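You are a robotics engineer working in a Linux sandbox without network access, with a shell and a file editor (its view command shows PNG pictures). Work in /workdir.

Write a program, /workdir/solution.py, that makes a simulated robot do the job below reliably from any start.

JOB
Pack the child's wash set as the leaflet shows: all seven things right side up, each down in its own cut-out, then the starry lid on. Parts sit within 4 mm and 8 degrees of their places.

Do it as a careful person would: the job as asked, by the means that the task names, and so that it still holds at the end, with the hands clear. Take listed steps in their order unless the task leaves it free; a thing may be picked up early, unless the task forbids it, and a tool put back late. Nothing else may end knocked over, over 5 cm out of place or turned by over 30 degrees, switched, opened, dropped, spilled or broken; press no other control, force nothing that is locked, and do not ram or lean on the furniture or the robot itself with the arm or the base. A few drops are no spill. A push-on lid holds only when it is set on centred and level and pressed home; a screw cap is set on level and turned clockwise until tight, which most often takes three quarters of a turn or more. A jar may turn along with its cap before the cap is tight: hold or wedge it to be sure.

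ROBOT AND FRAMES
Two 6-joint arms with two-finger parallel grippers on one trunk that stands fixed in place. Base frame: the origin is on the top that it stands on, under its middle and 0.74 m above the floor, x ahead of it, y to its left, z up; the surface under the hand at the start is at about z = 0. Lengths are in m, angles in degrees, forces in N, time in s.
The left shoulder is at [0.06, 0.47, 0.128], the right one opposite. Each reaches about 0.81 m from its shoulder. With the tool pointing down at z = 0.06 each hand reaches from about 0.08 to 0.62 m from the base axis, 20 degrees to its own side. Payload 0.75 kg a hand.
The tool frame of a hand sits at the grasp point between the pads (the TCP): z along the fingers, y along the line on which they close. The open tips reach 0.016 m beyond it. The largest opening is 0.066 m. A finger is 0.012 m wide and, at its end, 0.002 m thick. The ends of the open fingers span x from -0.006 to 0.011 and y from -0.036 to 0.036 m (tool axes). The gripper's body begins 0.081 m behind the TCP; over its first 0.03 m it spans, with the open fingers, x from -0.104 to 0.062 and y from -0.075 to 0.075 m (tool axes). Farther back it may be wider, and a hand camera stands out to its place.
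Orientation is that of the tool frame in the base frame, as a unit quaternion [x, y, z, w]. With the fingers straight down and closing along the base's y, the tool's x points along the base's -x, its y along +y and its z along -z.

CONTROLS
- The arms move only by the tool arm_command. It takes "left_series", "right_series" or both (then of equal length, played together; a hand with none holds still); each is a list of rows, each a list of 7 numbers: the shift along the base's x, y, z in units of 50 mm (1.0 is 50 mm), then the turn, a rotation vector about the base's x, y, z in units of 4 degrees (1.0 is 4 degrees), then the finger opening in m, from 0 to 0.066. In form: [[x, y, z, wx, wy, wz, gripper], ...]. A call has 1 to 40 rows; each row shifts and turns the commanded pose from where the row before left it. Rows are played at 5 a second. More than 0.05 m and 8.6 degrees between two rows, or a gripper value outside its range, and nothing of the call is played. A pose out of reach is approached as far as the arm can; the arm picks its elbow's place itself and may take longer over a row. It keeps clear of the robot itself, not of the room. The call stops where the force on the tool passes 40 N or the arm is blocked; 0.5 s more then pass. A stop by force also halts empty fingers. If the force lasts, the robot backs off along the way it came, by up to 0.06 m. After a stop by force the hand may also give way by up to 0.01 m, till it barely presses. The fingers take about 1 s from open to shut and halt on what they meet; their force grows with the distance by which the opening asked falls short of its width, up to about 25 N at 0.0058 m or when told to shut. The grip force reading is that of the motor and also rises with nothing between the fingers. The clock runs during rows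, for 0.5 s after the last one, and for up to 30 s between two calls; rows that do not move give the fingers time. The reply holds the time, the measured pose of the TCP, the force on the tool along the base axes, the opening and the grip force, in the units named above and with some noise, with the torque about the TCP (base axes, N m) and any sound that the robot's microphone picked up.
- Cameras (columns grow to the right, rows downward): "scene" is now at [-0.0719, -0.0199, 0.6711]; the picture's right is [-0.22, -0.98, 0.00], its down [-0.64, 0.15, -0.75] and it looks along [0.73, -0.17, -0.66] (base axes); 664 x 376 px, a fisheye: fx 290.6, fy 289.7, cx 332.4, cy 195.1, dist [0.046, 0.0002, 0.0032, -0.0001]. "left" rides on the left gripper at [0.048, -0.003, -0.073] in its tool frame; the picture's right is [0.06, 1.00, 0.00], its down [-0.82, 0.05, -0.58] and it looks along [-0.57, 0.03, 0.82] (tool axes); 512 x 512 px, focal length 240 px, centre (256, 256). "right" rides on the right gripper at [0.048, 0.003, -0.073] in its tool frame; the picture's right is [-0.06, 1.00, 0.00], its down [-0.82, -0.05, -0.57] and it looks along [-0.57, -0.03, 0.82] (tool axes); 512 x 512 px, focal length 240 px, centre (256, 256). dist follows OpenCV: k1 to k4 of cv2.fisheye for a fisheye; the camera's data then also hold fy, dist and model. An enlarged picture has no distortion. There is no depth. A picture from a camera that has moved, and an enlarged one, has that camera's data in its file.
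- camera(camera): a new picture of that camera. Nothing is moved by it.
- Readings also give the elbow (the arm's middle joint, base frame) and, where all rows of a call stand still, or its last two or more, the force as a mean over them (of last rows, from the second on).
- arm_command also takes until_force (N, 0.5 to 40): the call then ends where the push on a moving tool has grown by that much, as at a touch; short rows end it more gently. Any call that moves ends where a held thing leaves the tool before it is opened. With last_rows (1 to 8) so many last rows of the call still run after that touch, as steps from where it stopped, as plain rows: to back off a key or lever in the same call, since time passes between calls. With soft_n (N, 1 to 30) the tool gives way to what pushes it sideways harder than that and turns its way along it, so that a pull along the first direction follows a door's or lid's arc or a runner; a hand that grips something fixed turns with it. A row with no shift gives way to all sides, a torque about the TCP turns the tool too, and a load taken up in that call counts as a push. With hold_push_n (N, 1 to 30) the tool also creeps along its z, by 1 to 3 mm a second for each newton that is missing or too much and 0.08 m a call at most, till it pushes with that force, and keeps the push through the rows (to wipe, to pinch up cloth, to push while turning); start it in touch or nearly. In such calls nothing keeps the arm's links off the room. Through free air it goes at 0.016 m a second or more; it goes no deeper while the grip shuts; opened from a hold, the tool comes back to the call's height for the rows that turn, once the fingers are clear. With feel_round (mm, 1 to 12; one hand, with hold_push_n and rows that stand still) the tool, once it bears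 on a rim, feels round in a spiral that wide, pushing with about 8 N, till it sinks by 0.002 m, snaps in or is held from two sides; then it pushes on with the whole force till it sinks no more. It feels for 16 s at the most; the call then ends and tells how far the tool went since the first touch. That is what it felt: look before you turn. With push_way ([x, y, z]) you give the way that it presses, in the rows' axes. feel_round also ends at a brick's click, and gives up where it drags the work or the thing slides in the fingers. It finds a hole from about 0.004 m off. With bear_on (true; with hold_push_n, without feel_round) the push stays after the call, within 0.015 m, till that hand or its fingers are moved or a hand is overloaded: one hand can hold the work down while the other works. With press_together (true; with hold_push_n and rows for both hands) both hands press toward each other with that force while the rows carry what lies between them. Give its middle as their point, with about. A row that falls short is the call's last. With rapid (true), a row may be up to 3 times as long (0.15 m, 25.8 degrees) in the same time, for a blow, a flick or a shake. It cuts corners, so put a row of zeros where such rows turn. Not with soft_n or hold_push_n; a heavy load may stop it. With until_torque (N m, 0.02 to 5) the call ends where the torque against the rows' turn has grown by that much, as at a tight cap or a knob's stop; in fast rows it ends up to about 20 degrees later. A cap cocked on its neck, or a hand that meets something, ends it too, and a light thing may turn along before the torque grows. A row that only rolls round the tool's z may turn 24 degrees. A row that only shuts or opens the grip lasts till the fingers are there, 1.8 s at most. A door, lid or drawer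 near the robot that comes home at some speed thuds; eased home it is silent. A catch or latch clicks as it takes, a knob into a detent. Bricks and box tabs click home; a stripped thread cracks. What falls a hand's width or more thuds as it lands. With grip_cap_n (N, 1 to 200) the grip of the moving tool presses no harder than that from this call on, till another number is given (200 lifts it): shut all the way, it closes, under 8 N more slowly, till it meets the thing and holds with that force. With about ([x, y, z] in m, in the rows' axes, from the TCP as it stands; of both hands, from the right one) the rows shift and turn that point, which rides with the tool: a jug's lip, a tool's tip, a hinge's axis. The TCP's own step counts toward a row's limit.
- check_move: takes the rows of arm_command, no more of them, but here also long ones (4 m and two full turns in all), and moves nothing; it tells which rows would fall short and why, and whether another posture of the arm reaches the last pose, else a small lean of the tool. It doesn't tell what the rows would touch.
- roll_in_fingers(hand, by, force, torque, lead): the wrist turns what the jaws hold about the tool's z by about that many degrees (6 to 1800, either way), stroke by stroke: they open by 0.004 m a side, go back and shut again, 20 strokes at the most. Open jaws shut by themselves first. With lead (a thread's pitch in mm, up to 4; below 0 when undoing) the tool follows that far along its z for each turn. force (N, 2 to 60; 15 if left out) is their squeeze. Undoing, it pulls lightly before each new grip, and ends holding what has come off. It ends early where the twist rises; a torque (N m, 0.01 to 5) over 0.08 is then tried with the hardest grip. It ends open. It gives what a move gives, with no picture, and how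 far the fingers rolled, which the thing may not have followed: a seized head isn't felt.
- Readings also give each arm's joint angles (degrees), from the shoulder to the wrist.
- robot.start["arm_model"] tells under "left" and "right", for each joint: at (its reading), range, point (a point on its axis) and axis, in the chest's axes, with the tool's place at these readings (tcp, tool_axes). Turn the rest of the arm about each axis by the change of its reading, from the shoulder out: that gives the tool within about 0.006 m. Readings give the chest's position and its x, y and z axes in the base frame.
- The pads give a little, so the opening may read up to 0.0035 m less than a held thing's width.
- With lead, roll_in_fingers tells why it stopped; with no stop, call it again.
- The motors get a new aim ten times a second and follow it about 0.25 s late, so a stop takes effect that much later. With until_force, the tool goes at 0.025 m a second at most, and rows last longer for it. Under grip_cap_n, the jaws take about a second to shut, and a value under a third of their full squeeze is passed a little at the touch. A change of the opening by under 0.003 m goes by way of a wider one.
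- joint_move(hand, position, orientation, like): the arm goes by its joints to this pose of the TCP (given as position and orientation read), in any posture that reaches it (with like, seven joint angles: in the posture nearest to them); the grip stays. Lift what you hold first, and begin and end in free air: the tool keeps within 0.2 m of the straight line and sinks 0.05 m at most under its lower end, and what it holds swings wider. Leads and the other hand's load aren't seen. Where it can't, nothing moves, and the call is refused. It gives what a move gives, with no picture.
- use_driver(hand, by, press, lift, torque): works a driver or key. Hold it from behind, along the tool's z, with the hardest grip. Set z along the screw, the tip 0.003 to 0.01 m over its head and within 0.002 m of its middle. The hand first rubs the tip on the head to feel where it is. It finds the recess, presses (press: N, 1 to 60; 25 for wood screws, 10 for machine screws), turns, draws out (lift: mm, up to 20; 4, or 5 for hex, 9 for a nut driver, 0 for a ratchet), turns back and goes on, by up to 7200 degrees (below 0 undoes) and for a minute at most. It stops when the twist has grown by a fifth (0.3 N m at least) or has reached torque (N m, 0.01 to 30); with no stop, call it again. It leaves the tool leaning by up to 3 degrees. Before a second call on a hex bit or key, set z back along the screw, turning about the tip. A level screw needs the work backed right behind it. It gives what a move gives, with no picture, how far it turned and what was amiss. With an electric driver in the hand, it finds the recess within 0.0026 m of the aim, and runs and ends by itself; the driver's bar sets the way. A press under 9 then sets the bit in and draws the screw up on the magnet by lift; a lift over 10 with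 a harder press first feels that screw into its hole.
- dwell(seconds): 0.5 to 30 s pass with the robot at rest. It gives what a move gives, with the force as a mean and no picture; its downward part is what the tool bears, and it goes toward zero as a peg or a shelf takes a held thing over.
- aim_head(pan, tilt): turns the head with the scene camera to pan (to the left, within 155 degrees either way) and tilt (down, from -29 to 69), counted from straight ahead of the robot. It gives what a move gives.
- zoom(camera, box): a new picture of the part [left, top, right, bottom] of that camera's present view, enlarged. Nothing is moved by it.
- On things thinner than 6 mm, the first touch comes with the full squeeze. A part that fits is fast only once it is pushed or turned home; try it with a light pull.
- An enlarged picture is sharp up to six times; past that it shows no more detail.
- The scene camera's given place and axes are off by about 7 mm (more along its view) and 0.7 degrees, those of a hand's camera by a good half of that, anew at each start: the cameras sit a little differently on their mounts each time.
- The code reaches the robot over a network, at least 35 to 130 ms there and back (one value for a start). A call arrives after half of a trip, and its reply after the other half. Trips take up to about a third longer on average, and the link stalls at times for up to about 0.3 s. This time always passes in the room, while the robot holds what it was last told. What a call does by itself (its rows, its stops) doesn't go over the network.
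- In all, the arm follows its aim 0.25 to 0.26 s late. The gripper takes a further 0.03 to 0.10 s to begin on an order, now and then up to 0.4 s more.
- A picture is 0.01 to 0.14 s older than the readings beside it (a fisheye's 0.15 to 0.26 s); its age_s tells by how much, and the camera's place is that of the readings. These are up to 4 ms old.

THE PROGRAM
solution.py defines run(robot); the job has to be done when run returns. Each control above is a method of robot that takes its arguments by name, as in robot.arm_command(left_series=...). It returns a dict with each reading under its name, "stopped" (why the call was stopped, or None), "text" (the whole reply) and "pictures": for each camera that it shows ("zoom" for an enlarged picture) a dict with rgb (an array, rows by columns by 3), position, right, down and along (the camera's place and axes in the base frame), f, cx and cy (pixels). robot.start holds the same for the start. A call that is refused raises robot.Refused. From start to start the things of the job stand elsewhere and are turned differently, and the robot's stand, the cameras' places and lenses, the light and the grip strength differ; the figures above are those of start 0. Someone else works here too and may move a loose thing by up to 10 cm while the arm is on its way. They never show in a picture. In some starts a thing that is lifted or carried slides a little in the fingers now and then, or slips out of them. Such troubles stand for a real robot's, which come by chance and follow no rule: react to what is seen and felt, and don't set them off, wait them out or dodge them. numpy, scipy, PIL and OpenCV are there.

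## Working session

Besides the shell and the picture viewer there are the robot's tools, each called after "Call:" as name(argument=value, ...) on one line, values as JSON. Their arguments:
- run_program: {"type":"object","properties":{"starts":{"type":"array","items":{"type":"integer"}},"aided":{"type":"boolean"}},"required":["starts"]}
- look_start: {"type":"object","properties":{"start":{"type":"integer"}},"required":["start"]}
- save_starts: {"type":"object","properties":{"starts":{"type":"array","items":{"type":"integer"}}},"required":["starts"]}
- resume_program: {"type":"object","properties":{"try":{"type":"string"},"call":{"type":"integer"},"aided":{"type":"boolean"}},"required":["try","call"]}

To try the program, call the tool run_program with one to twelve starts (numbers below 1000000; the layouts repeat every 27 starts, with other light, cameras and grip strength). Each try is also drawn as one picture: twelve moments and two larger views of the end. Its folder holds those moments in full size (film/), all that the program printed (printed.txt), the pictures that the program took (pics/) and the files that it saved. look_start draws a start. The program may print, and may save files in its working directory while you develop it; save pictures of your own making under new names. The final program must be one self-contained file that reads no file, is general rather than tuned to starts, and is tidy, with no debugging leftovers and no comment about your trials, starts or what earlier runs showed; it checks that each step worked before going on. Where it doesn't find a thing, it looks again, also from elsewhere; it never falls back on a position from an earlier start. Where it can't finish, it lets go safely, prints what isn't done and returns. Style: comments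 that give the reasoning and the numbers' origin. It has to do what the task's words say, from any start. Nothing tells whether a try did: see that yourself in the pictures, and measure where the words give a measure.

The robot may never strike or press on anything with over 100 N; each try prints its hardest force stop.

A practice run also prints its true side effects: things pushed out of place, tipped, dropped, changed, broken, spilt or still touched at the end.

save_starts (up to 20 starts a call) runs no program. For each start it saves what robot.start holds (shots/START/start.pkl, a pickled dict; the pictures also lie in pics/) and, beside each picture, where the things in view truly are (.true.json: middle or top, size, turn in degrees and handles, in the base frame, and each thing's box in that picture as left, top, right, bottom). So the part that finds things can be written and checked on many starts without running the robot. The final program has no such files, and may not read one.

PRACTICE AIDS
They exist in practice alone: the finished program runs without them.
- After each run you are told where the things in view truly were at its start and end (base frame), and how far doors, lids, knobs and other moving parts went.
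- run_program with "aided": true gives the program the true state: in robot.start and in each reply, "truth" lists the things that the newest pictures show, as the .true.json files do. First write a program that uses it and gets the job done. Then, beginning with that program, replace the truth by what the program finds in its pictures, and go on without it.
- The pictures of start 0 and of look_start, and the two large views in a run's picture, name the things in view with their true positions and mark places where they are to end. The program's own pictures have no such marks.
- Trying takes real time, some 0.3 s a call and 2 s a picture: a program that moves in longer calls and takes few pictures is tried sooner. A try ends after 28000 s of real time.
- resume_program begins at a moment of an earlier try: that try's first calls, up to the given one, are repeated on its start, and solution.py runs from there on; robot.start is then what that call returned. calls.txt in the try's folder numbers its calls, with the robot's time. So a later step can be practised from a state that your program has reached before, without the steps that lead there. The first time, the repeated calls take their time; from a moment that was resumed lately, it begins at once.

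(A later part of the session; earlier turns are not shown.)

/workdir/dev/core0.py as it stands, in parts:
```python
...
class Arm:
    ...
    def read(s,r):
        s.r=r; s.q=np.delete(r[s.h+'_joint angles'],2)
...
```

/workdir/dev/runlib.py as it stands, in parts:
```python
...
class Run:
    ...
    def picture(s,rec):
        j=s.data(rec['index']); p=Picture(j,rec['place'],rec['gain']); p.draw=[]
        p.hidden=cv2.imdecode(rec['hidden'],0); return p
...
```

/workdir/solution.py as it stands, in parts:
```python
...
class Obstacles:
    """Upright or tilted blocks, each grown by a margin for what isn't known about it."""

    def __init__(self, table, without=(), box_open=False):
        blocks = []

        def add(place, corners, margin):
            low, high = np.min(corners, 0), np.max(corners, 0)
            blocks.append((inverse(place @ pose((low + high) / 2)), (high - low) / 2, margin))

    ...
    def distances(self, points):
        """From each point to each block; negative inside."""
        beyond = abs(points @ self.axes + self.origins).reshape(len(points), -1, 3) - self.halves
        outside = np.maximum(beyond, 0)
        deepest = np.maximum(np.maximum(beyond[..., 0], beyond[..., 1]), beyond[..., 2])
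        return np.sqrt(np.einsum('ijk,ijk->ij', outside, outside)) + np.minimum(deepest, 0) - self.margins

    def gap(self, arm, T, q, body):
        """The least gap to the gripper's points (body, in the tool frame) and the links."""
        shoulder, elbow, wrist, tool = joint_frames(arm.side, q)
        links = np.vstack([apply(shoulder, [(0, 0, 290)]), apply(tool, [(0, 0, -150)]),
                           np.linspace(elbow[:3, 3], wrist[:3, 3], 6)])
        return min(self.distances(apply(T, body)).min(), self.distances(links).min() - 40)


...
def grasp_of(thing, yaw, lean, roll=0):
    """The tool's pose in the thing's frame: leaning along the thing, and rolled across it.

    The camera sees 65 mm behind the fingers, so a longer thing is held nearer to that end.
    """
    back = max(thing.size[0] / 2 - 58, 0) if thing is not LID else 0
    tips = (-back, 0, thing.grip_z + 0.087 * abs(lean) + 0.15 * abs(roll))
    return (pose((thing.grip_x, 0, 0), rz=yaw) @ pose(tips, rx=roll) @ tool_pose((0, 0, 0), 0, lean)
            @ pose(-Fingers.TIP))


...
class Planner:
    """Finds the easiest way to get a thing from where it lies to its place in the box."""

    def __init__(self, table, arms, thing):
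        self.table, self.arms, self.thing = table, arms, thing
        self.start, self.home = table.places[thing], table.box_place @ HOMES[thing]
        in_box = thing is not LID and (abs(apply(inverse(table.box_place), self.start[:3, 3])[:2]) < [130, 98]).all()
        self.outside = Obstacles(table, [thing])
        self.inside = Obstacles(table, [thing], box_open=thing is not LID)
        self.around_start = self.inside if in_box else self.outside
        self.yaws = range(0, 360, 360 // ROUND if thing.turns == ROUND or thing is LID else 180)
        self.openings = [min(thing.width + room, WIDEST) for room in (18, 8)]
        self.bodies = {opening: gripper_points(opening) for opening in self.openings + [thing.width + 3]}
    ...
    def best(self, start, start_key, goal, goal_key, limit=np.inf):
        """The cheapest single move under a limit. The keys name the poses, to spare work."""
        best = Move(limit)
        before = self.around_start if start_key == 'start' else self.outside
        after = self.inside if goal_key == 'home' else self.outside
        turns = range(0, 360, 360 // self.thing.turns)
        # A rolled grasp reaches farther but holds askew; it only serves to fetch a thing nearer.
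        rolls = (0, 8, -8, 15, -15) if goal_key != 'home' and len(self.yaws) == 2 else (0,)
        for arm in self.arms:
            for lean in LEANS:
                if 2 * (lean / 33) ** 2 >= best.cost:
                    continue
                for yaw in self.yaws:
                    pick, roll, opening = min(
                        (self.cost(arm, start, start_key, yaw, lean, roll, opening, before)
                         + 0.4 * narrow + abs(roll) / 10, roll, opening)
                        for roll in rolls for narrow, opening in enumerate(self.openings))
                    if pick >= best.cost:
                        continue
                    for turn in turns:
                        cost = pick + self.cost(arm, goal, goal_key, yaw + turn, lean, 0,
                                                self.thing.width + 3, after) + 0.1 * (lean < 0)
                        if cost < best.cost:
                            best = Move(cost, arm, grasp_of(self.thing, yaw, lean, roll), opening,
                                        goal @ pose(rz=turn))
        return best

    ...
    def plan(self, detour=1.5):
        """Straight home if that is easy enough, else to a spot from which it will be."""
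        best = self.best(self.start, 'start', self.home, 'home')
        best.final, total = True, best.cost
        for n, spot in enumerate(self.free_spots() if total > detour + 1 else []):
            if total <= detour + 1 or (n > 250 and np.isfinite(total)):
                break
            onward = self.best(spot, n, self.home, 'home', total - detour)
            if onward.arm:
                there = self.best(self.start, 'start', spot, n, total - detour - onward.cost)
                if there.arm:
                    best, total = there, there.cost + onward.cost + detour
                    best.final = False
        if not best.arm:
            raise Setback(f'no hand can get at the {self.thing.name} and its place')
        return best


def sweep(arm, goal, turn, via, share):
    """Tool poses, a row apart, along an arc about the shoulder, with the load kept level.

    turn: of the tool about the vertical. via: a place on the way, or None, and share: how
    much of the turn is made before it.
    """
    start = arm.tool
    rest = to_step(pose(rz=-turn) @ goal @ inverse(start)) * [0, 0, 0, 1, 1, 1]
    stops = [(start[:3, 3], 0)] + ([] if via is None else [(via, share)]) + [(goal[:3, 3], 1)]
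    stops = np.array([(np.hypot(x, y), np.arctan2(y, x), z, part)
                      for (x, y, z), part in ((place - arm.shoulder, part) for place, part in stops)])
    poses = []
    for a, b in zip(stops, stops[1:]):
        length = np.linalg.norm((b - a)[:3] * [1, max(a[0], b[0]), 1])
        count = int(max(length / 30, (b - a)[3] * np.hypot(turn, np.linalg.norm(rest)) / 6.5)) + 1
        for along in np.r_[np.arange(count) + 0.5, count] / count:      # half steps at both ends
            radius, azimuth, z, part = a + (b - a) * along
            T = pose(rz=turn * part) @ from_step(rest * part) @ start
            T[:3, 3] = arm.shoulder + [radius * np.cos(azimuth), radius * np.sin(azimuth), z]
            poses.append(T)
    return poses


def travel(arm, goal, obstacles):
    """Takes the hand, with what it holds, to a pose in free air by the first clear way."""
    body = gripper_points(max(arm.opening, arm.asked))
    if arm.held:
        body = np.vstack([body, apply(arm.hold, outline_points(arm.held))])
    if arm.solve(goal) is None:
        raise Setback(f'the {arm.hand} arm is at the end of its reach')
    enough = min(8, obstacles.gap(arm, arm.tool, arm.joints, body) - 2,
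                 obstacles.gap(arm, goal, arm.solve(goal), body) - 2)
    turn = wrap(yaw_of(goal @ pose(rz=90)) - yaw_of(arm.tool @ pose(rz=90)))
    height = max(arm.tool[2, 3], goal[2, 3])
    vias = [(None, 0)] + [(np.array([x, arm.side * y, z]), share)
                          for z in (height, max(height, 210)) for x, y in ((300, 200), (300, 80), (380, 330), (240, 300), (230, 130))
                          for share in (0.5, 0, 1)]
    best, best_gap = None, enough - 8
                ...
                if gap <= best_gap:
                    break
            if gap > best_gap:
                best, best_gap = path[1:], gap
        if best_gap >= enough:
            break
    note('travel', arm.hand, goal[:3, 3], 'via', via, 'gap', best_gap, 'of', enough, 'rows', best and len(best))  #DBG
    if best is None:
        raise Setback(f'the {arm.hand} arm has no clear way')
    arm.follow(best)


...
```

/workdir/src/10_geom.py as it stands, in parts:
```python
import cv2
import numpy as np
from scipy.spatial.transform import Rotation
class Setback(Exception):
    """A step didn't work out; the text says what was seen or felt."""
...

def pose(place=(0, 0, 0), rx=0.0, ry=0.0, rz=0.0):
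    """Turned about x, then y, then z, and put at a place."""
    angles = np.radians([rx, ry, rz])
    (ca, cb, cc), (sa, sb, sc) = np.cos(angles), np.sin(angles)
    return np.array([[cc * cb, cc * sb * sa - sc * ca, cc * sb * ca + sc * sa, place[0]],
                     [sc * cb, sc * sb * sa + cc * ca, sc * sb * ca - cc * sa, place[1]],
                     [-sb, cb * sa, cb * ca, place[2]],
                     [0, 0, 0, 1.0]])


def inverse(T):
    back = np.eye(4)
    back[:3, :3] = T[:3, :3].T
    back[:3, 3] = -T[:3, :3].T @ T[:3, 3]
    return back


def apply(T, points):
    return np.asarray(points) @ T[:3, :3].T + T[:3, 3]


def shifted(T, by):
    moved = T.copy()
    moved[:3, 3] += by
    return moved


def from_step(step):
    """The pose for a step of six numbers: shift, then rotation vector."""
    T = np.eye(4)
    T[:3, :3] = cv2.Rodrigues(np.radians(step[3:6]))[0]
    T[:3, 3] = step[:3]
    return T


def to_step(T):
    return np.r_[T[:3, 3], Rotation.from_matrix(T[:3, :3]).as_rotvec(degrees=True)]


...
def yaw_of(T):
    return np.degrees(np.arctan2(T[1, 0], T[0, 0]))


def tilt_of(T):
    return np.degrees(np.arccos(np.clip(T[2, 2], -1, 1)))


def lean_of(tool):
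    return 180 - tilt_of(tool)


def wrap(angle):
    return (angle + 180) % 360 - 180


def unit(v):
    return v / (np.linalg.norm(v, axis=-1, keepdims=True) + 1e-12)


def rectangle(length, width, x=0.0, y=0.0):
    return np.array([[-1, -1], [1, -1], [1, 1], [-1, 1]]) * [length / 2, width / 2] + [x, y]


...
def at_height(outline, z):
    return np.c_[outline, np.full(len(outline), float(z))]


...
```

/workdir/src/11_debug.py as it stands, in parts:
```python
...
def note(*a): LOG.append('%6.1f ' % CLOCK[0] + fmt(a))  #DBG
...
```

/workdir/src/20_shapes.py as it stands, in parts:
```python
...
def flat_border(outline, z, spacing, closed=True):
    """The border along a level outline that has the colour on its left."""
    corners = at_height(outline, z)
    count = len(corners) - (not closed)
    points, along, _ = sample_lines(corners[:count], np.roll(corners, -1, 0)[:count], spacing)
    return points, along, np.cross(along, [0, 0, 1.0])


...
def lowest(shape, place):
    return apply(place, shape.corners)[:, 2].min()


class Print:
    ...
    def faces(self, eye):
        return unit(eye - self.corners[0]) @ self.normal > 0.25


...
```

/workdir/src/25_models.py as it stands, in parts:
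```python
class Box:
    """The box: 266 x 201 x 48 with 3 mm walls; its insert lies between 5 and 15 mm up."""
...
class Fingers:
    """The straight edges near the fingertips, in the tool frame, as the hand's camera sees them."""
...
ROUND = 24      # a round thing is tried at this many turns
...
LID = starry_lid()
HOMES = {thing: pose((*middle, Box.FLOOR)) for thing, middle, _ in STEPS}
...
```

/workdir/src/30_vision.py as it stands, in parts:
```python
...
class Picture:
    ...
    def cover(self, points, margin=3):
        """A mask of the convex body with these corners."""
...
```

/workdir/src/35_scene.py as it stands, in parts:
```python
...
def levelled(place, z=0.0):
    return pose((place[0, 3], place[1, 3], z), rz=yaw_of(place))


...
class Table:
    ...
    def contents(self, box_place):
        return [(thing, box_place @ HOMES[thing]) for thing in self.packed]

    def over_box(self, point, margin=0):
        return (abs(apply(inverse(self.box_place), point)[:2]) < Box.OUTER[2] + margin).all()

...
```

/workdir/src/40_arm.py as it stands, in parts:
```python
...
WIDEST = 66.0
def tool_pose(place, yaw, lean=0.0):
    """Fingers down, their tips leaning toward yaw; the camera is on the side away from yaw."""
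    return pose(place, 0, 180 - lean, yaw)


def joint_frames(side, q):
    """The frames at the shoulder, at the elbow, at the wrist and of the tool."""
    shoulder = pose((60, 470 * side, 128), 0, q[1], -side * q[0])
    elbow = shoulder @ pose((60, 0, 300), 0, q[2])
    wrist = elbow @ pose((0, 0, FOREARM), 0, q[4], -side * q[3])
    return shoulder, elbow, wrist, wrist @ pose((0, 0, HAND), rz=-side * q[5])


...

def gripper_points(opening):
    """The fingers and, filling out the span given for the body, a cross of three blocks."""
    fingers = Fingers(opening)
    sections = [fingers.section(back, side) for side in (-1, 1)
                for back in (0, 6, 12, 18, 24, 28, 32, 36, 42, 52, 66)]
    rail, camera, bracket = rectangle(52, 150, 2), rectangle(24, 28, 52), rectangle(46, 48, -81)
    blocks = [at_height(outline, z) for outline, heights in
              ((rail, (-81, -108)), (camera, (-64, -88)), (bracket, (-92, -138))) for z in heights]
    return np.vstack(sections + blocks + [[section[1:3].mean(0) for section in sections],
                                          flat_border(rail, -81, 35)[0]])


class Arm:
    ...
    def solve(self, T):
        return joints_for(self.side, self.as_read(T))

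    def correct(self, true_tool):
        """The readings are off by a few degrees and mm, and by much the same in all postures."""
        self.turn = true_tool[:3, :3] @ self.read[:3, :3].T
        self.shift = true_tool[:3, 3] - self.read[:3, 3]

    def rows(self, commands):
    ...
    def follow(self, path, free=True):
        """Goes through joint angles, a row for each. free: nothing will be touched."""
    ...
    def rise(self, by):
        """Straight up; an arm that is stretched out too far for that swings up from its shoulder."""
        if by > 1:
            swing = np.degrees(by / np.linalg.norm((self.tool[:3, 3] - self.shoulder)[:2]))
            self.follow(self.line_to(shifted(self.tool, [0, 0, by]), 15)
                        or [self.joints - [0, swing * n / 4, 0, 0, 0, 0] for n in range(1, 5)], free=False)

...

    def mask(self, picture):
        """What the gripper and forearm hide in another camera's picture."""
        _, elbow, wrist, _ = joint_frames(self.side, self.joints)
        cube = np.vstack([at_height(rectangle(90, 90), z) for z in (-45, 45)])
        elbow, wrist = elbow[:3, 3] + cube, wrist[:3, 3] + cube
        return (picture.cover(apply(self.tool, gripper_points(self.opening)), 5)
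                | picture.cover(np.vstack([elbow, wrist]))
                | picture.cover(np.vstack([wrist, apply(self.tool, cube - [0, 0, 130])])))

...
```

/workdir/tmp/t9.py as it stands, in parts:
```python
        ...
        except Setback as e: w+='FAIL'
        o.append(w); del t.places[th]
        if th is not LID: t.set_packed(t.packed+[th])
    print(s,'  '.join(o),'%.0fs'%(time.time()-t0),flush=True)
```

```bash
cd /workdir && cat > src/50_plan.py <<'EOF'


# --------------------------------------------------------------------------------------
# Keeping clear, and choosing grasps
# --------------------------------------------------------------------------------------

CLEAR = 66.0        # height for carrying: 18 mm over the box's rim, the highest thing near
LEANS = (0, 8, 16, 24, 30, 36, -8, -16, -24)


class Obstacles:
    """Upright or tilted blocks, each grown by a margin for what isn't known about it."""

    def __init__(self, table, without=None, box_open=False):
        blocks = []

        def add(place, corners, margin):
            low, high = np.min(corners, 0), np.max(corners, 0)
            blocks.append((inverse(place @ pose((low + high) / 2)), (high - low) / 2, margin))

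        base = np.eye(4)
        add(base, [(-500, -900, -100), (1200, 900, 0)], 3)                  # the table's top
        add(base, [(0, 0, 0), (0, 0, 700)], 45)                             # the head's pole
        add(base, [(-20, -20, -50), (20, 20, -20)], 60)                     # and its foot
        for y in (-470, 470):                                               # the arms' bases
            add(base, [(-15, y - 75, 0), (135, y + 75, 25)], 35)
            add(base, [(60, y, 0), (60, y, 130)], 80)
        # Walls stand 20 mm or more beyond the table; to its right is another, full of things.
        left, far, right = (table.edges.get(name) or usual
                            for name, usual in (('left', 560), ('far', 780), ('right', 580)))
        add(base, [(-500, left + 20, 0), (1200, left + 300, 900)], 12)
        add(base, [(far + 20, -900, 0), (far + 300, 900, 900)], 12)
        add(base, [(150, -right - 300, 0), (1200, -right - 20, 280)], 10)
        if table.leaflet is not None:
            add(table.leaflet @ pose(ry=27), [(0, -210, 0), (100, 210, 297)], 12)
        if box_open:        # its walls are made thick, so that a finger can't come out beyond them
            for x, y in ((1, 0), (-1, 0), (0, 1), (0, -1)):
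                wall = rectangle(*((20, 235) if x else (300, 20)), 140 * x, 107.5 * y)
                add(table.box_place, np.vstack([at_height(wall, 0), at_height(wall, Box.RIM)]), 0)
            loose = table.contents(table.box_place)
        else:
            loose = [(table.box, table.box_place)] if table.box_place is not None else []
        for shape, place in loose + list(table.places.items()):
            if shape is not without:
                for solid in shape.solids:
                    add(place, solid.corners, 2)
        frames, self.halves, self.margins = (np.array(column) for column in zip(*blocks))
        self.axes, self.origins = frames[:, :3, :3].reshape(-1, 3).T, frames[:, :3, 3].ravel()

    def distances(self, points):
        """From each point to each block; negative inside."""
        beyond = abs(points @ self.axes + self.origins).reshape(len(points), -1, 3) - self.halves
        outside = np.maximum(beyond, 0)
        deepest = np.maximum(np.maximum(beyond[..., 0], beyond[..., 1]), beyond[..., 2])
        return np.sqrt(np.einsum('ijk,ijk->ij', outside, outside)) + np.minimum(deepest, 0) - self.margins

    def gap(self, arm, T, q, body):
        """The least gap to the gripper's points (body, in the tool frame) and the links."""
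        shoulder, elbow, wrist, tool = joint_frames(arm.side, q)
        links = np.vstack([apply(shoulder, [(0, 0, 290)]), apply(tool, [(0, 0, -150)]),
                           np.linspace(elbow[:3, 3], wrist[:3, 3], 6)])
        return min(self.distances(apply(T, body)).min(), self.distances(links).min() - 40)


def outline_points(thing, z=0.0):
    """The corners of a rectangle round a thing, then points along its sides."""
    low, high = thing.corners.min(0), thing.corners.max(0)
    outline = rectangle(*thing.size[:2], *(low + high)[:2] / 2)
    return np.vstack([at_height(outline, z), flat_border(outline, z, 30)[0]])


def grasp_of(thing, yaw, lean, roll=0):
    """The tool's pose in the thing's frame: leaning along the thing, and rolled across it.

    The camera sees 65 mm behind the fingers, so a longer thing is held nearer to that end.
    """
    back = max(thing.size[0] / 2 - 58, 0) if thing is not LID else 0
    tips = (-back, 0, thing.grip_z + 0.087 * abs(lean) + 0.15 * abs(roll))
    return (pose((thing.grip_x, 0, 0), rz=yaw) @ pose(tips, rx=roll) @ tool_pose((0, 0, 0), 0, lean)
            @ pose(-Fingers.TIP))


def fallen_grasps(thing, place):
    """Grasps from above on whichever faces are nearly upright: (cost, grasp, width)."""
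    up = place[2, :3]
    level = np.degrees(np.arctan2(up[1], up[0])) + np.arange(0, 180, 30) if thing.turns == ROUND else [0]
    sides = [(pose(rz=yaw)[:3, 1], thing.width) for yaw in level] + [(UP, thing.size[2])]
    shifts = (0, -0.25, 0.25) if thing.size[0] > 90 else (0,)
    for (across, width), sign, shift in product(sides, (1, -1), shifts):
        if abs(across @ up) < 0.57:         # within 35 degrees of level
            frame = pose((thing.grip_x + shift * thing.size[0], 0, (thing.size[2] if across[2] else thing.top) / 2))
            down = unit(across * (across @ up) - up)
            frame[:3, :3] = np.c_[np.cross(sign * across, down), sign * across, down]
            for lean, depth in product((0, 15, -15, 30, -30, 45, -45), (2, -4)):
                yield (2 * abs(shift) + 0.5 * (depth < 0), frame @ pose(ry=lean) @ pose(depth * UP - Fingers.TIP),
                       width)


def releases(thing, grasp, width):
    """Poses over the origin in which a grasped thing may be let go: (cost, pose).

    Each quarter turn that it then still lacks costs two more moves. The tool can lean by some
    50 degrees; beyond that, the thing is left on an edge from which it tips the rest of the way.
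    """
    lies = [(0, pose())]
    if thing is not LID:
        lies += [(8, pose(rx=90)), (8, pose(rx=-90)), (16, pose(rx=180))]
        lies += [(8, pose(ry=-90))] * bool(thing.size[0] < 120) + [(8, pose(ry=90))] * (
            thing.size[0] < 120 and thing.turns > 1)
    spin = pose(rz=90 - yaw_of(grasp @ pose(rz=90))) if thing.turns == ROUND else pose()
    for (cost, lie), most in product(lies, (56, 45)):
        tool = lie @ spin @ grasp
        excess = max(lean_of(tool) - most, 0)
        tipped = from_step(np.r_[0, 0, 0, excess * unit(np.cross(UP, tool[:3, 2]))]) @ lie
        weights = abs(tipped[2, :3]) / thing.size       # a block falls on the face with the largest
        face = abs(lie[2, :3]).argmax()
        sure = weights[face] > 1.33 * np.delete(weights, face).max() and tipped[2, face] * lie[2, face] > 0
        place = tipped @ spin @ pose(-thing.middle)
        floor = min(lowest(thing, place), apply(place @ grasp, gripper_points(width + 10))[:, 2].min() - 2)
        fall = lowest(thing, lie @ spin @ pose(-thing.middle)) - floor
        if sure and fall < 20 and (excess or most == 56):
            yield cost + fall / 3 + excess / 20, shifted(place, -floor * UP)


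def drawn_back(T, height):
    """A tool pose moved upward by a height, as steeply as can be along the pads' faces."""
    way = UP - T[:3, 1] * T[2, 1]
    return shifted(T, way * height / max(way[2], 0.3))


def headroom(thing, place, T):
    """How far the tips must rise from a grasp to be level with the thing's top."""
    return apply(place, thing.corners)[:, 2].max() - apply(T, Fingers.TIP)[2]


def hover_over(thing, place, grasp):
    """Where the tool has a thing at carrying height, or is well clear of it with empty fingers."""
    T = place @ grasp
    return drawn_back(T, max(CLEAR - lowest(thing, place), headroom(thing, place, T) + 25))


def comfortable(q, slack=0):
    """Within the joints' ranges, with some degrees to spare for corrections. The elbow is straight at 11."""
    return (q is not None and 36 - 2 * slack < q[2] < 170 and q[1] < 66 + slack
            and 15 - slack < q[4] < 119 + slack and abs(q[5]) < 167 + slack)


def strain(arm, thing, place, grasp, openings, obstacles, slack=0):
    """How awkward a grasp is at a place: about 0 to 3, or infinite. Also the best of the openings.

    The openings come widest first; each narrower one leaves less room for error.
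    """
    T = place @ grasp
    q = arm.solve(T)
    above = arm.solve(hover_over(thing, place, grasp)) if comfortable(q, slack) else None
    best = np.inf, None
    if not comfortable(above, slack) or abs(q[5] - above[5]) > 90:
        return best
    posture = (lean_of(T) / 33) ** 2 + (max(55 - min(q[2], above[2]), 0) / 15) ** 2 + (q[5] / 400) ** 2
    for opening, cost in zip(openings, posture + np.array([0, 0.4, 1.5])):
        gap = obstacles.gap(arm, T, q, gripper_points(opening)) if cost < best[0] else -np.inf
        if gap > -4 - slack and cost + 1.2 * np.exp(-gap / 2.5) < best[0]:
            best = cost + 1.2 * np.exp(-gap / 2.5), opening
    return best


class Move:
    """One pick and put: the arm, its grasp, the width there, the opening, and the thing's pose to be."""

    def __init__(self, cost, arm=None, grasp=None, width=None, opening=None, goal=None):
        self.cost, self.arm, self.grasp, self.goal = cost, arm, grasp, goal
        self.width, self.opening, self.final = width, opening, False


class Planner:
    """Finds the easiest way to get a thing from where it lies to its place in the box.

    failures: (arm, tool pose) of picks that came to nothing; ones like them count as harder.
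    """

    DETOUR = 1.5        # the cost of setting a thing down on the way

    def __init__(self, table, arms, thing, failures=()):
        self.arms, self.thing, self.failures = arms, thing, failures
        self.start, self.home = table.places[thing], table.box_place @ HOMES[thing]
        self.outside = Obstacles(table, thing)
        self.inside = Obstacles(table, thing, box_open=thing is not LID)
        self.around_start = self.inside if table.over_box(apply(self.start, thing.middle)) else self.outside
        self.yaws = range(0, 360, 360 // ROUND if thing.turns == ROUND or thing is LID else 180)
        self.known = {}

    def pick_cost(self, arm, place, grasp, width):
        """The cost of a pick, and the opening for it."""
        openings = [min(width + room, WIDEST) for room in (18, 8, 4)]
        if place is not self.start:
            return strain(arm, self.thing, place, grasp, openings, self.outside)
        cost, opening = strain(arm, self.thing, place, grasp, openings, self.around_start)
        return cost + sum(arm is other and np.linalg.norm(to_step(inverse(T) @ place @ grasp)[3:]) < 20
                          for other, T in self.failures), opening

    def put_cost(self, arm, place, grasp, width):
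        return strain(arm, self.thing, place, grasp, [width + 3], self.inside if place is self.home else self.outside)

    def remembered(self, cost_of, arm, place, yaw, lean, roll):
        key = cost_of, arm, id(place), yaw % 360, lean, roll
        if key not in self.known:
            self.known[key] = cost_of(arm, place, grasp_of(self.thing, yaw, lean, roll), self.thing.width)
        return self.known[key]

    def picks(self, start, rolls, limit):
        """The grasps that suit an upright thing and cost less than a limit."""
        for arm, lean, yaw, roll in product(self.arms, LEANS, self.yaws, rolls):
            if 2 * (lean / 33) ** 2 < limit:
                cost, opening = self.remembered(self.pick_cost, arm, start, yaw, lean, roll)
                cost += abs(roll) / 10 + 0.1 * (lean < 0)
                if cost < limit:
                    yield cost, arm, yaw, lean, roll, opening

    def best(self, start, goal, limit=np.inf):
        """The cheapest single move under a limit."""
        best, thing = Move(limit), self.thing
        # A rolled grasp reaches farther but holds askew; it only serves to fetch a thing nearer.
        rolls = (0, 8, -8, 15, -15) if goal is not self.home and len(self.yaws) == 2 else (0,)
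        for pick, arm, yaw, lean, roll, opening in sorted(self.picks(start, rolls, limit), key=lambda p: p[0]):
            for turn in range(0, 360, 360 // thing.turns) if pick < best.cost else ():
                cost = pick + self.remembered(self.put_cost, arm, goal, yaw + turn, lean, 0)[0]
                if cost < best.cost:
                    best = Move(cost, arm, grasp_of(thing, yaw, lean, roll), thing.width, opening, goal @ pose(rz=turn))
        return best

    @cached_property
    def spots(self):
        """Poses on the table where the thing would have room, with that room."""
        outline = outline_points(self.thing)
        spots = [pose((x, y, 0), rz=yaw) for x in range(100, 540, 40) for y in range(-440, 480, 40)
                 for yaw in range(0, 360 // self.thing.turns, 30)] + [levelled(self.start)]
        rooms = [self.outside.distances(apply(spot, outline))[:, 1:].min() for spot in spots]
        return [(spot, room) for spot, room in zip(spots, rooms) if room > 14 or spot is spots[-1] and room > 0]

    def plan(self):
        move = self.way_home() if tilt_of(self.start) < 30 else Move(np.inf)
        if not move.arm and self.thing is not LID:
            move = self.rescue()
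        if not move.arm:
            raise Setback(f'no hand can get at the {self.thing.name} and its place')
        return move

    def way_home(self):
        """Straight home if that is easy enough, else to a spot from which it will be."""
        best = self.best(self.start, self.home)
        best.final, total = True, best.cost
        if total < self.DETOUR + 1 or not any(self.picks(self.start, (0, 15, -15), np.inf)):
            return best
        between_arms = sorted((spot for spot, _ in self.spots),
                              key=lambda spot: np.linalg.norm((spot[:2, 3] - [260, 0]) * [0.6, 1]))
        for n, spot in enumerate(between_arms[:800]):
            if total < self.DETOUR + 1 or (n > 250 and best.arm):
                break
            onward = self.best(spot, self.home, total - self.DETOUR)
            there = onward.arm and self.best(self.start, spot, total - self.DETOUR - onward.cost)
            if there and there.arm:
                best, total = there, there.cost + onward.cost + self.DETOUR
        return best

    def rescue(self):
        """Gets a thing that has fallen into the open, and as nearly upright as one move can."""
        options, best = [], Move(np.inf)
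        for extra, grasp, width in fallen_grasps(self.thing, self.start):
            for arm in self.arms:
                cost, opening = self.pick_cost(arm, self.start, grasp, width)
                least = min((cost for cost, _ in releases(self.thing, grasp, width)), default=np.inf) if opening else 0
                options.append((extra + cost + least, Move(extra + cost, arm, grasp, width, opening)))
        for least, move in sorted(options, key=lambda option: option[0])[:40]:
            if least < best.cost:
                cost, move.goal = self.set_down(move.arm, move.grasp, move.width, best.cost - move.cost)
                move.cost += cost
                best = best if move.goal is None else move
        return best

    def set_down(self, arm, grasp, width, limit=np.inf):
        """The cost and the pose in which the grasped thing is best left on the table, if under a limit."""
        goal = None
        spots = sorted(((2 * np.exp(-room / 25) + np.linalg.norm(spot[:2, 3] - [300, 150 * arm.side]) / 300, spot)
                        for spot, room in self.spots), key=lambda spot: spot[0])
        spots = [(cost, spot @ pose(rz=turn)) for cost, spot in spots[:400]
                 for turn in range(0, 360, max(360 // self.thing.turns, 30))][:600]
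        for lie_cost, lie in sorted(releases(self.thing, grasp, width), key=lambda release: release[0]):
            for spot_cost, spot in spots:
                if lie_cost + spot_cost + (lean_of(lie @ grasp) / 33) ** 2 >= limit:
                    break
                place = spot @ shifted(lie, self.thing.middle * [1, 1, 0])
                cost = lie_cost + spot_cost + self.put_cost(arm, place, grasp, width + 7)[0]
                if cost < limit:
                    limit, goal = cost, place
        return limit, goal


def sweep(arm, goal, turn, via, share):
    """Tool poses, a row apart, along an arc about the shoulder, with the load kept level.

    turn: of the tool about the vertical. via: a place on the way, or None, and share: how
    much of the turn is made before it.
    """
    start = arm.tool
    rest = to_step(pose(rz=-turn) @ goal @ inverse(start)) * [0, 0, 0, 1, 1, 1]
    stops = [(start[:3, 3], 0)] + ([] if via is None else [(via, share)]) + [(goal[:3, 3], 1)]
    stops = np.array([(np.hypot(x, y), np.arctan2(y, x), z, part)
                      for (x, y, z), part in ((place - arm.shoulder, part) for place, part in stops)])
    poses = []
    for a, b in zip(stops, stops[1:]):
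        length = np.linalg.norm((b - a)[:3] * [1, max(a[0], b[0]), 1])
        count = int(max(length / 30, (b - a)[3] * np.hypot(turn, np.linalg.norm(rest)) / 6.5)) + 1
        for along in np.r_[np.arange(count) + 0.5, count] / count:      # half steps at both ends
            radius, azimuth, z, part = a + (b - a) * along
            T = pose(rz=turn * part) @ from_step(rest * part) @ start
            T[:3, 3] = arm.shoulder + [radius * np.cos(azimuth), radius * np.sin(azimuth), z]
            poses.append(T)
    return poses


def travel(arm, goal, table):
    """Takes the hand, with what it holds, to a pose in free air by the first clear way."""
    obstacles, body = Obstacles(table, arm.held), gripper_points(max(arm.opening, arm.asked))
    if arm.held:
        body = np.vstack([body] + [apply(arm.hold, outline_points(arm.held, z)) for z in (0, arm.held.top)])
    if arm.solve(goal) is None:
        raise Setback(f'the {arm.hand} arm is at the end of its reach')
    if obstacles.gap(arm, arm.tool, arm.joints, body) < -5:
        arm.rise(40)
    enough = min(8, obstacles.gap(arm, arm.tool, arm.joints, body) - 2,
                 obstacles.gap(arm, goal, arm.solve(goal), body) - 2)
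    turn = wrap(yaw_of(goal @ pose(rz=90)) - yaw_of(arm.tool @ pose(rz=90)))
    height = max(arm.tool[2, 3], goal[2, 3])
    vias = [(None, 0)] + [(np.array([x, arm.side * y, z]), share) for z in (height, max(height, 210))
                          for x, y in ((300, 200), (300, 80), (380, 330), (240, 300), (230, 130))
                          for share in (0.5, 0, 1)]
    best, best_gap = None, enough - 8
    for via, share in vias:
        for whole_turn in (turn, turn - np.copysign(360, turn)):
            path, gap = [arm.joints], np.inf
            for T in sweep(arm, goal, whole_turn, via, share):
                q = arm.solve(T)
                if q is None or q[2] < 20 or q[4] > 124 or abs(q[5]) > 174 or abs(q - path[-1]).max() > 30:
                    gap = -np.inf
                else:
                    path.append(q)
                    gap = min(gap, obstacles.gap(arm, T, q, body))
                if gap <= best_gap:
                    break
            if gap > best_gap:
                best, best_gap = path[1:], gap
        if best_gap >= enough:
            break
    note('travel', arm.hand, goal[:3, 3], 'via', via, 'gap', best_gap, 'of', enough, 'rows', best and len(best))  #DBG
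    if best is None:
        raise Setback(f'the {arm.hand} arm has no clear way')
    arm.follow(best)
EOF
python3 - <<'EOF'
import re
p='/workdir/src/10_geom.py'; t=open(p).read()
t=t.replace("import cv2\n","from functools import cached_property, lru_cache\nfrom itertools import product\n\nimport cv2\n",1)
t=t.replace("""def pose(place=(0, 0, 0)""","""UP = np.array([0, 0, 1.0])


def pose(place=(0, 0, 0)""",1)
open(p,'w').write(t)
p='/workdir/src/40_arm.py'; t=open(p).read()
t=t.replace("def gripper_points(opening):","@lru_cache(64)\ndef gripper_points(opening):",1)
t=t.replace('''    def correct(self, true_tool):
        """The readings are off by a few degrees and mm, and by much the same in all postures."""
        self.turn = true_tool[:3, :3] @ self.read[:3, :3].T
        self.shift = true_tool[:3, 3] - self.read[:3, 3]
''','''    def correct(self, read, true):
        """The readings are off by a few degrees and mm, and by much the same in all postures."""
        self.turn, self.shift = true[:3, :3] @ read[:3, :3].T, (true - read)[:3, 3]
        self.ready = True
''')
t=t.replace('''        """What the gripper and forearm hide in another camera's picture."""''','''        """What the gripper, its load and the forearm hide in another camera's picture."""''')
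t=t.replace('''        return (picture.cover(apply(self.tool, gripper_points(self.opening)), 5)
                | picture.cover(np.vstack([elbow, wrist]))''','''        return (picture.cover(apply(self.tool, gripper_points(self.opening)), 5)
                | picture.mask([(self.held, self.tool @ self.hold)] if self.held and load else [], 12)
                | picture.cover(np.vstack([elbow, wrist]))''')
t=t.replace("def mask(self, picture):","def mask(self, picture, load=True):")
open(p,'w').write(t)
EOF
sed -i 's/del t.places\[th\]/t.places.pop(th)/; s/t.set_packed(t.packed+\[th\])/t.set_packed(th,True)/' tmp/t9.py
mv src/60_job.py tmp/60_job_old.py
(python3 tmp/t9.py $(seq 0 13) > tmp/o1 2>&1 & python3 tmp/t9.py $(seq 14 26) > tmp/o2 2>&1; wait; cat tmp/o1 tmp/o2)
```

```text
0 l+24/3.4  l+0/0.1>r-8/0.5  l+16/0.8  l+0/0.2>r+0/0.6n  l+0/0.3  l+24/1.3  r+0/0.1  r+8/0.2 11s
1 l+0/0.6  l-8/0.4  l+0/0.1  l+8/0.3  l+16/1.7  l+16/0.5  l-8/0.4>r-8/0.4  r+0/0.0 2s
2 l+0/0.6  l-8/0.4  l+8/0.2  l+0/0.1  l+24/1.5  l+8/0.2  l+0/0.2  r+16/1.1 1s
3 l+0/0.6  l-8/0.5  l+0/0.1  l+0/0.1  l-8/0.6  l+16/0.7  l+0/0.2  r+0/0.1 1s
4 l+0/0.6  l+16/0.9  l+0/0.1  l-16/0.8  l+0/0.2  l+16/0.6  l+0/0.1>r+8/0.6  r+16/0.5 2s
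5 l+16/1.6  l-8/0.5  l+8/0.4  l+0/0.1  l+0/0.2  l+0/0.1  l+0/0.2  r+16/1.0 1s
6 l+0/0.6  l+30/1.8  l+0/0.1  l+16/0.8  l+0/0.2  l+0/0.1  r+8/0.4  r+8/0.2 1s
7 l+8/0.5>r+0/0.6  l-8/0.7  l+24/1.2  l+0/0.1  l+8/0.4  l+0/0.1  l+0/0.2  r+16/0.5 5s
8 l+0/0.6  l-8/0.4  l+0/0.1  l+0/0.1  l+8/0.3  l+0/0.1  l+8/0.6  r+8/0.2 1s
9 l+0/0.6  l-8/0.4  l+0/0.1  l+16/2.6  l+0/0.2  l+0/0.2  l+16/1.1  r+8/0.3 6s
10 l+8/0.8  r+24/1.1  l+0/0.2>r+0/0.6  l+0/0.3>r-8/0.5  l+0/0.1>r+0/0.2  l+0/0.1>r+0/0.1  l+8/0.3>r+0/0.2  r+0/0.0 5s
11 l+16/1.6  l+24/1.8  l+0/0.1  l-16/0.8  l+0/0.2  l+0/0.1  l+8/0.6  r+0/0.0 1s
12 r+24/2.3>r+8/0.7  l+0/0.1>r-8/0.4  l+0/0.1  l+24/1.3  l+0/0.2  l+0/0.1  l+16/0.8  r+0/0.1 11s
13 l+0/2.0>l+0/0.6  l-8/0.4  l+0/0.1  l+0/0.2  l+8/0.5  l+0/0.1  r+24/2.2  r+8/0.2 8s
14 l+0/0.6  l-8/0.4  l+0/0.1  l+8/0.7n  l+0/0.2  l+0/0.1  l+0/0.2  r+24/1.7 2s
15 l+0/0.6  l-8/0.4  l+16/0.7  l+0/0.1  l+0/0.1>r+16/0.9  l+16/0.5  l+0/0.2  r+24/1.1 9s
16 l+0/0.6  l+8/0.8  l+0/0.1  l-16/1.9n>r+0/0.1  l+0/1.3>r+0/0.2  l+24/1.1  l+0/0.2>r+0/0.2  r+0/0.1 15s
17 l+0/0.6  l+16/0.7  l+0/0.1  l+0/0.2  l+8/0.3  l+0/0.1  r+30/3.4  r-16/1.0 8s
18 l+0/0.6  l+8/0.7  l-8/1.9  l+8/0.3>r+16/0.6  l-8/0.3>r+16/0.8  r+0/0.1  r+8/0.5  r+0/0.1 8s
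19 l+0/0.6  l+24/1.2  l+0/0.1  l+8/0.4>r+0/0.2  l+0/0.2  l+0/0.2  l+8/0.3  r+0/0.1 3s
20 l+0/0.6  l-8/0.5  l+0/0.1  l+8/0.4  l+8/0.5  l+16/0.6  r+24/2.0  r+0/0.1 2s
21 l+0/0.6  l-8/0.4  l+0/0.1  l+0/0.2  l+0/0.2  l+0/0.1  l+16/0.8  r+30/2.4 2s
22 l+0/0.6  l+16/0.6  l+0/0.1  l+24/1.2>r+0/0.2  l-8/0.5  l+0/0.1  l+0/0.1  r+8/0.3 8s
23 l+30/3.3  l-8/0.6  l+24/1.3  r+30/2.3  l+8/0.6  l+0/0.1  l+0/0.2  r+0/0.1 7s
24 l+0/0.6  l-8/0.4  l+0/0.1  l+0/0.2  l+8/0.3  l+0/0.1  l+0/0.1  r+8/0.4 1s
25 l+8/0.7  r-8/0.5  l+0/0.1  l+24/1.1  l+0/0.3  l+0/0.1  l+16/0.8  r+8/0.2 2s
26 l+8/1.5  l+24/2.2  l+0/0.1>r+8/0.2  l+0/0.2>r+8/0.4  l+0/0.1>r+8/0.3  l+0/0.1>r+8/0.2  l+0/0.2>r+8/0.4  r+0/0.1 5s
```

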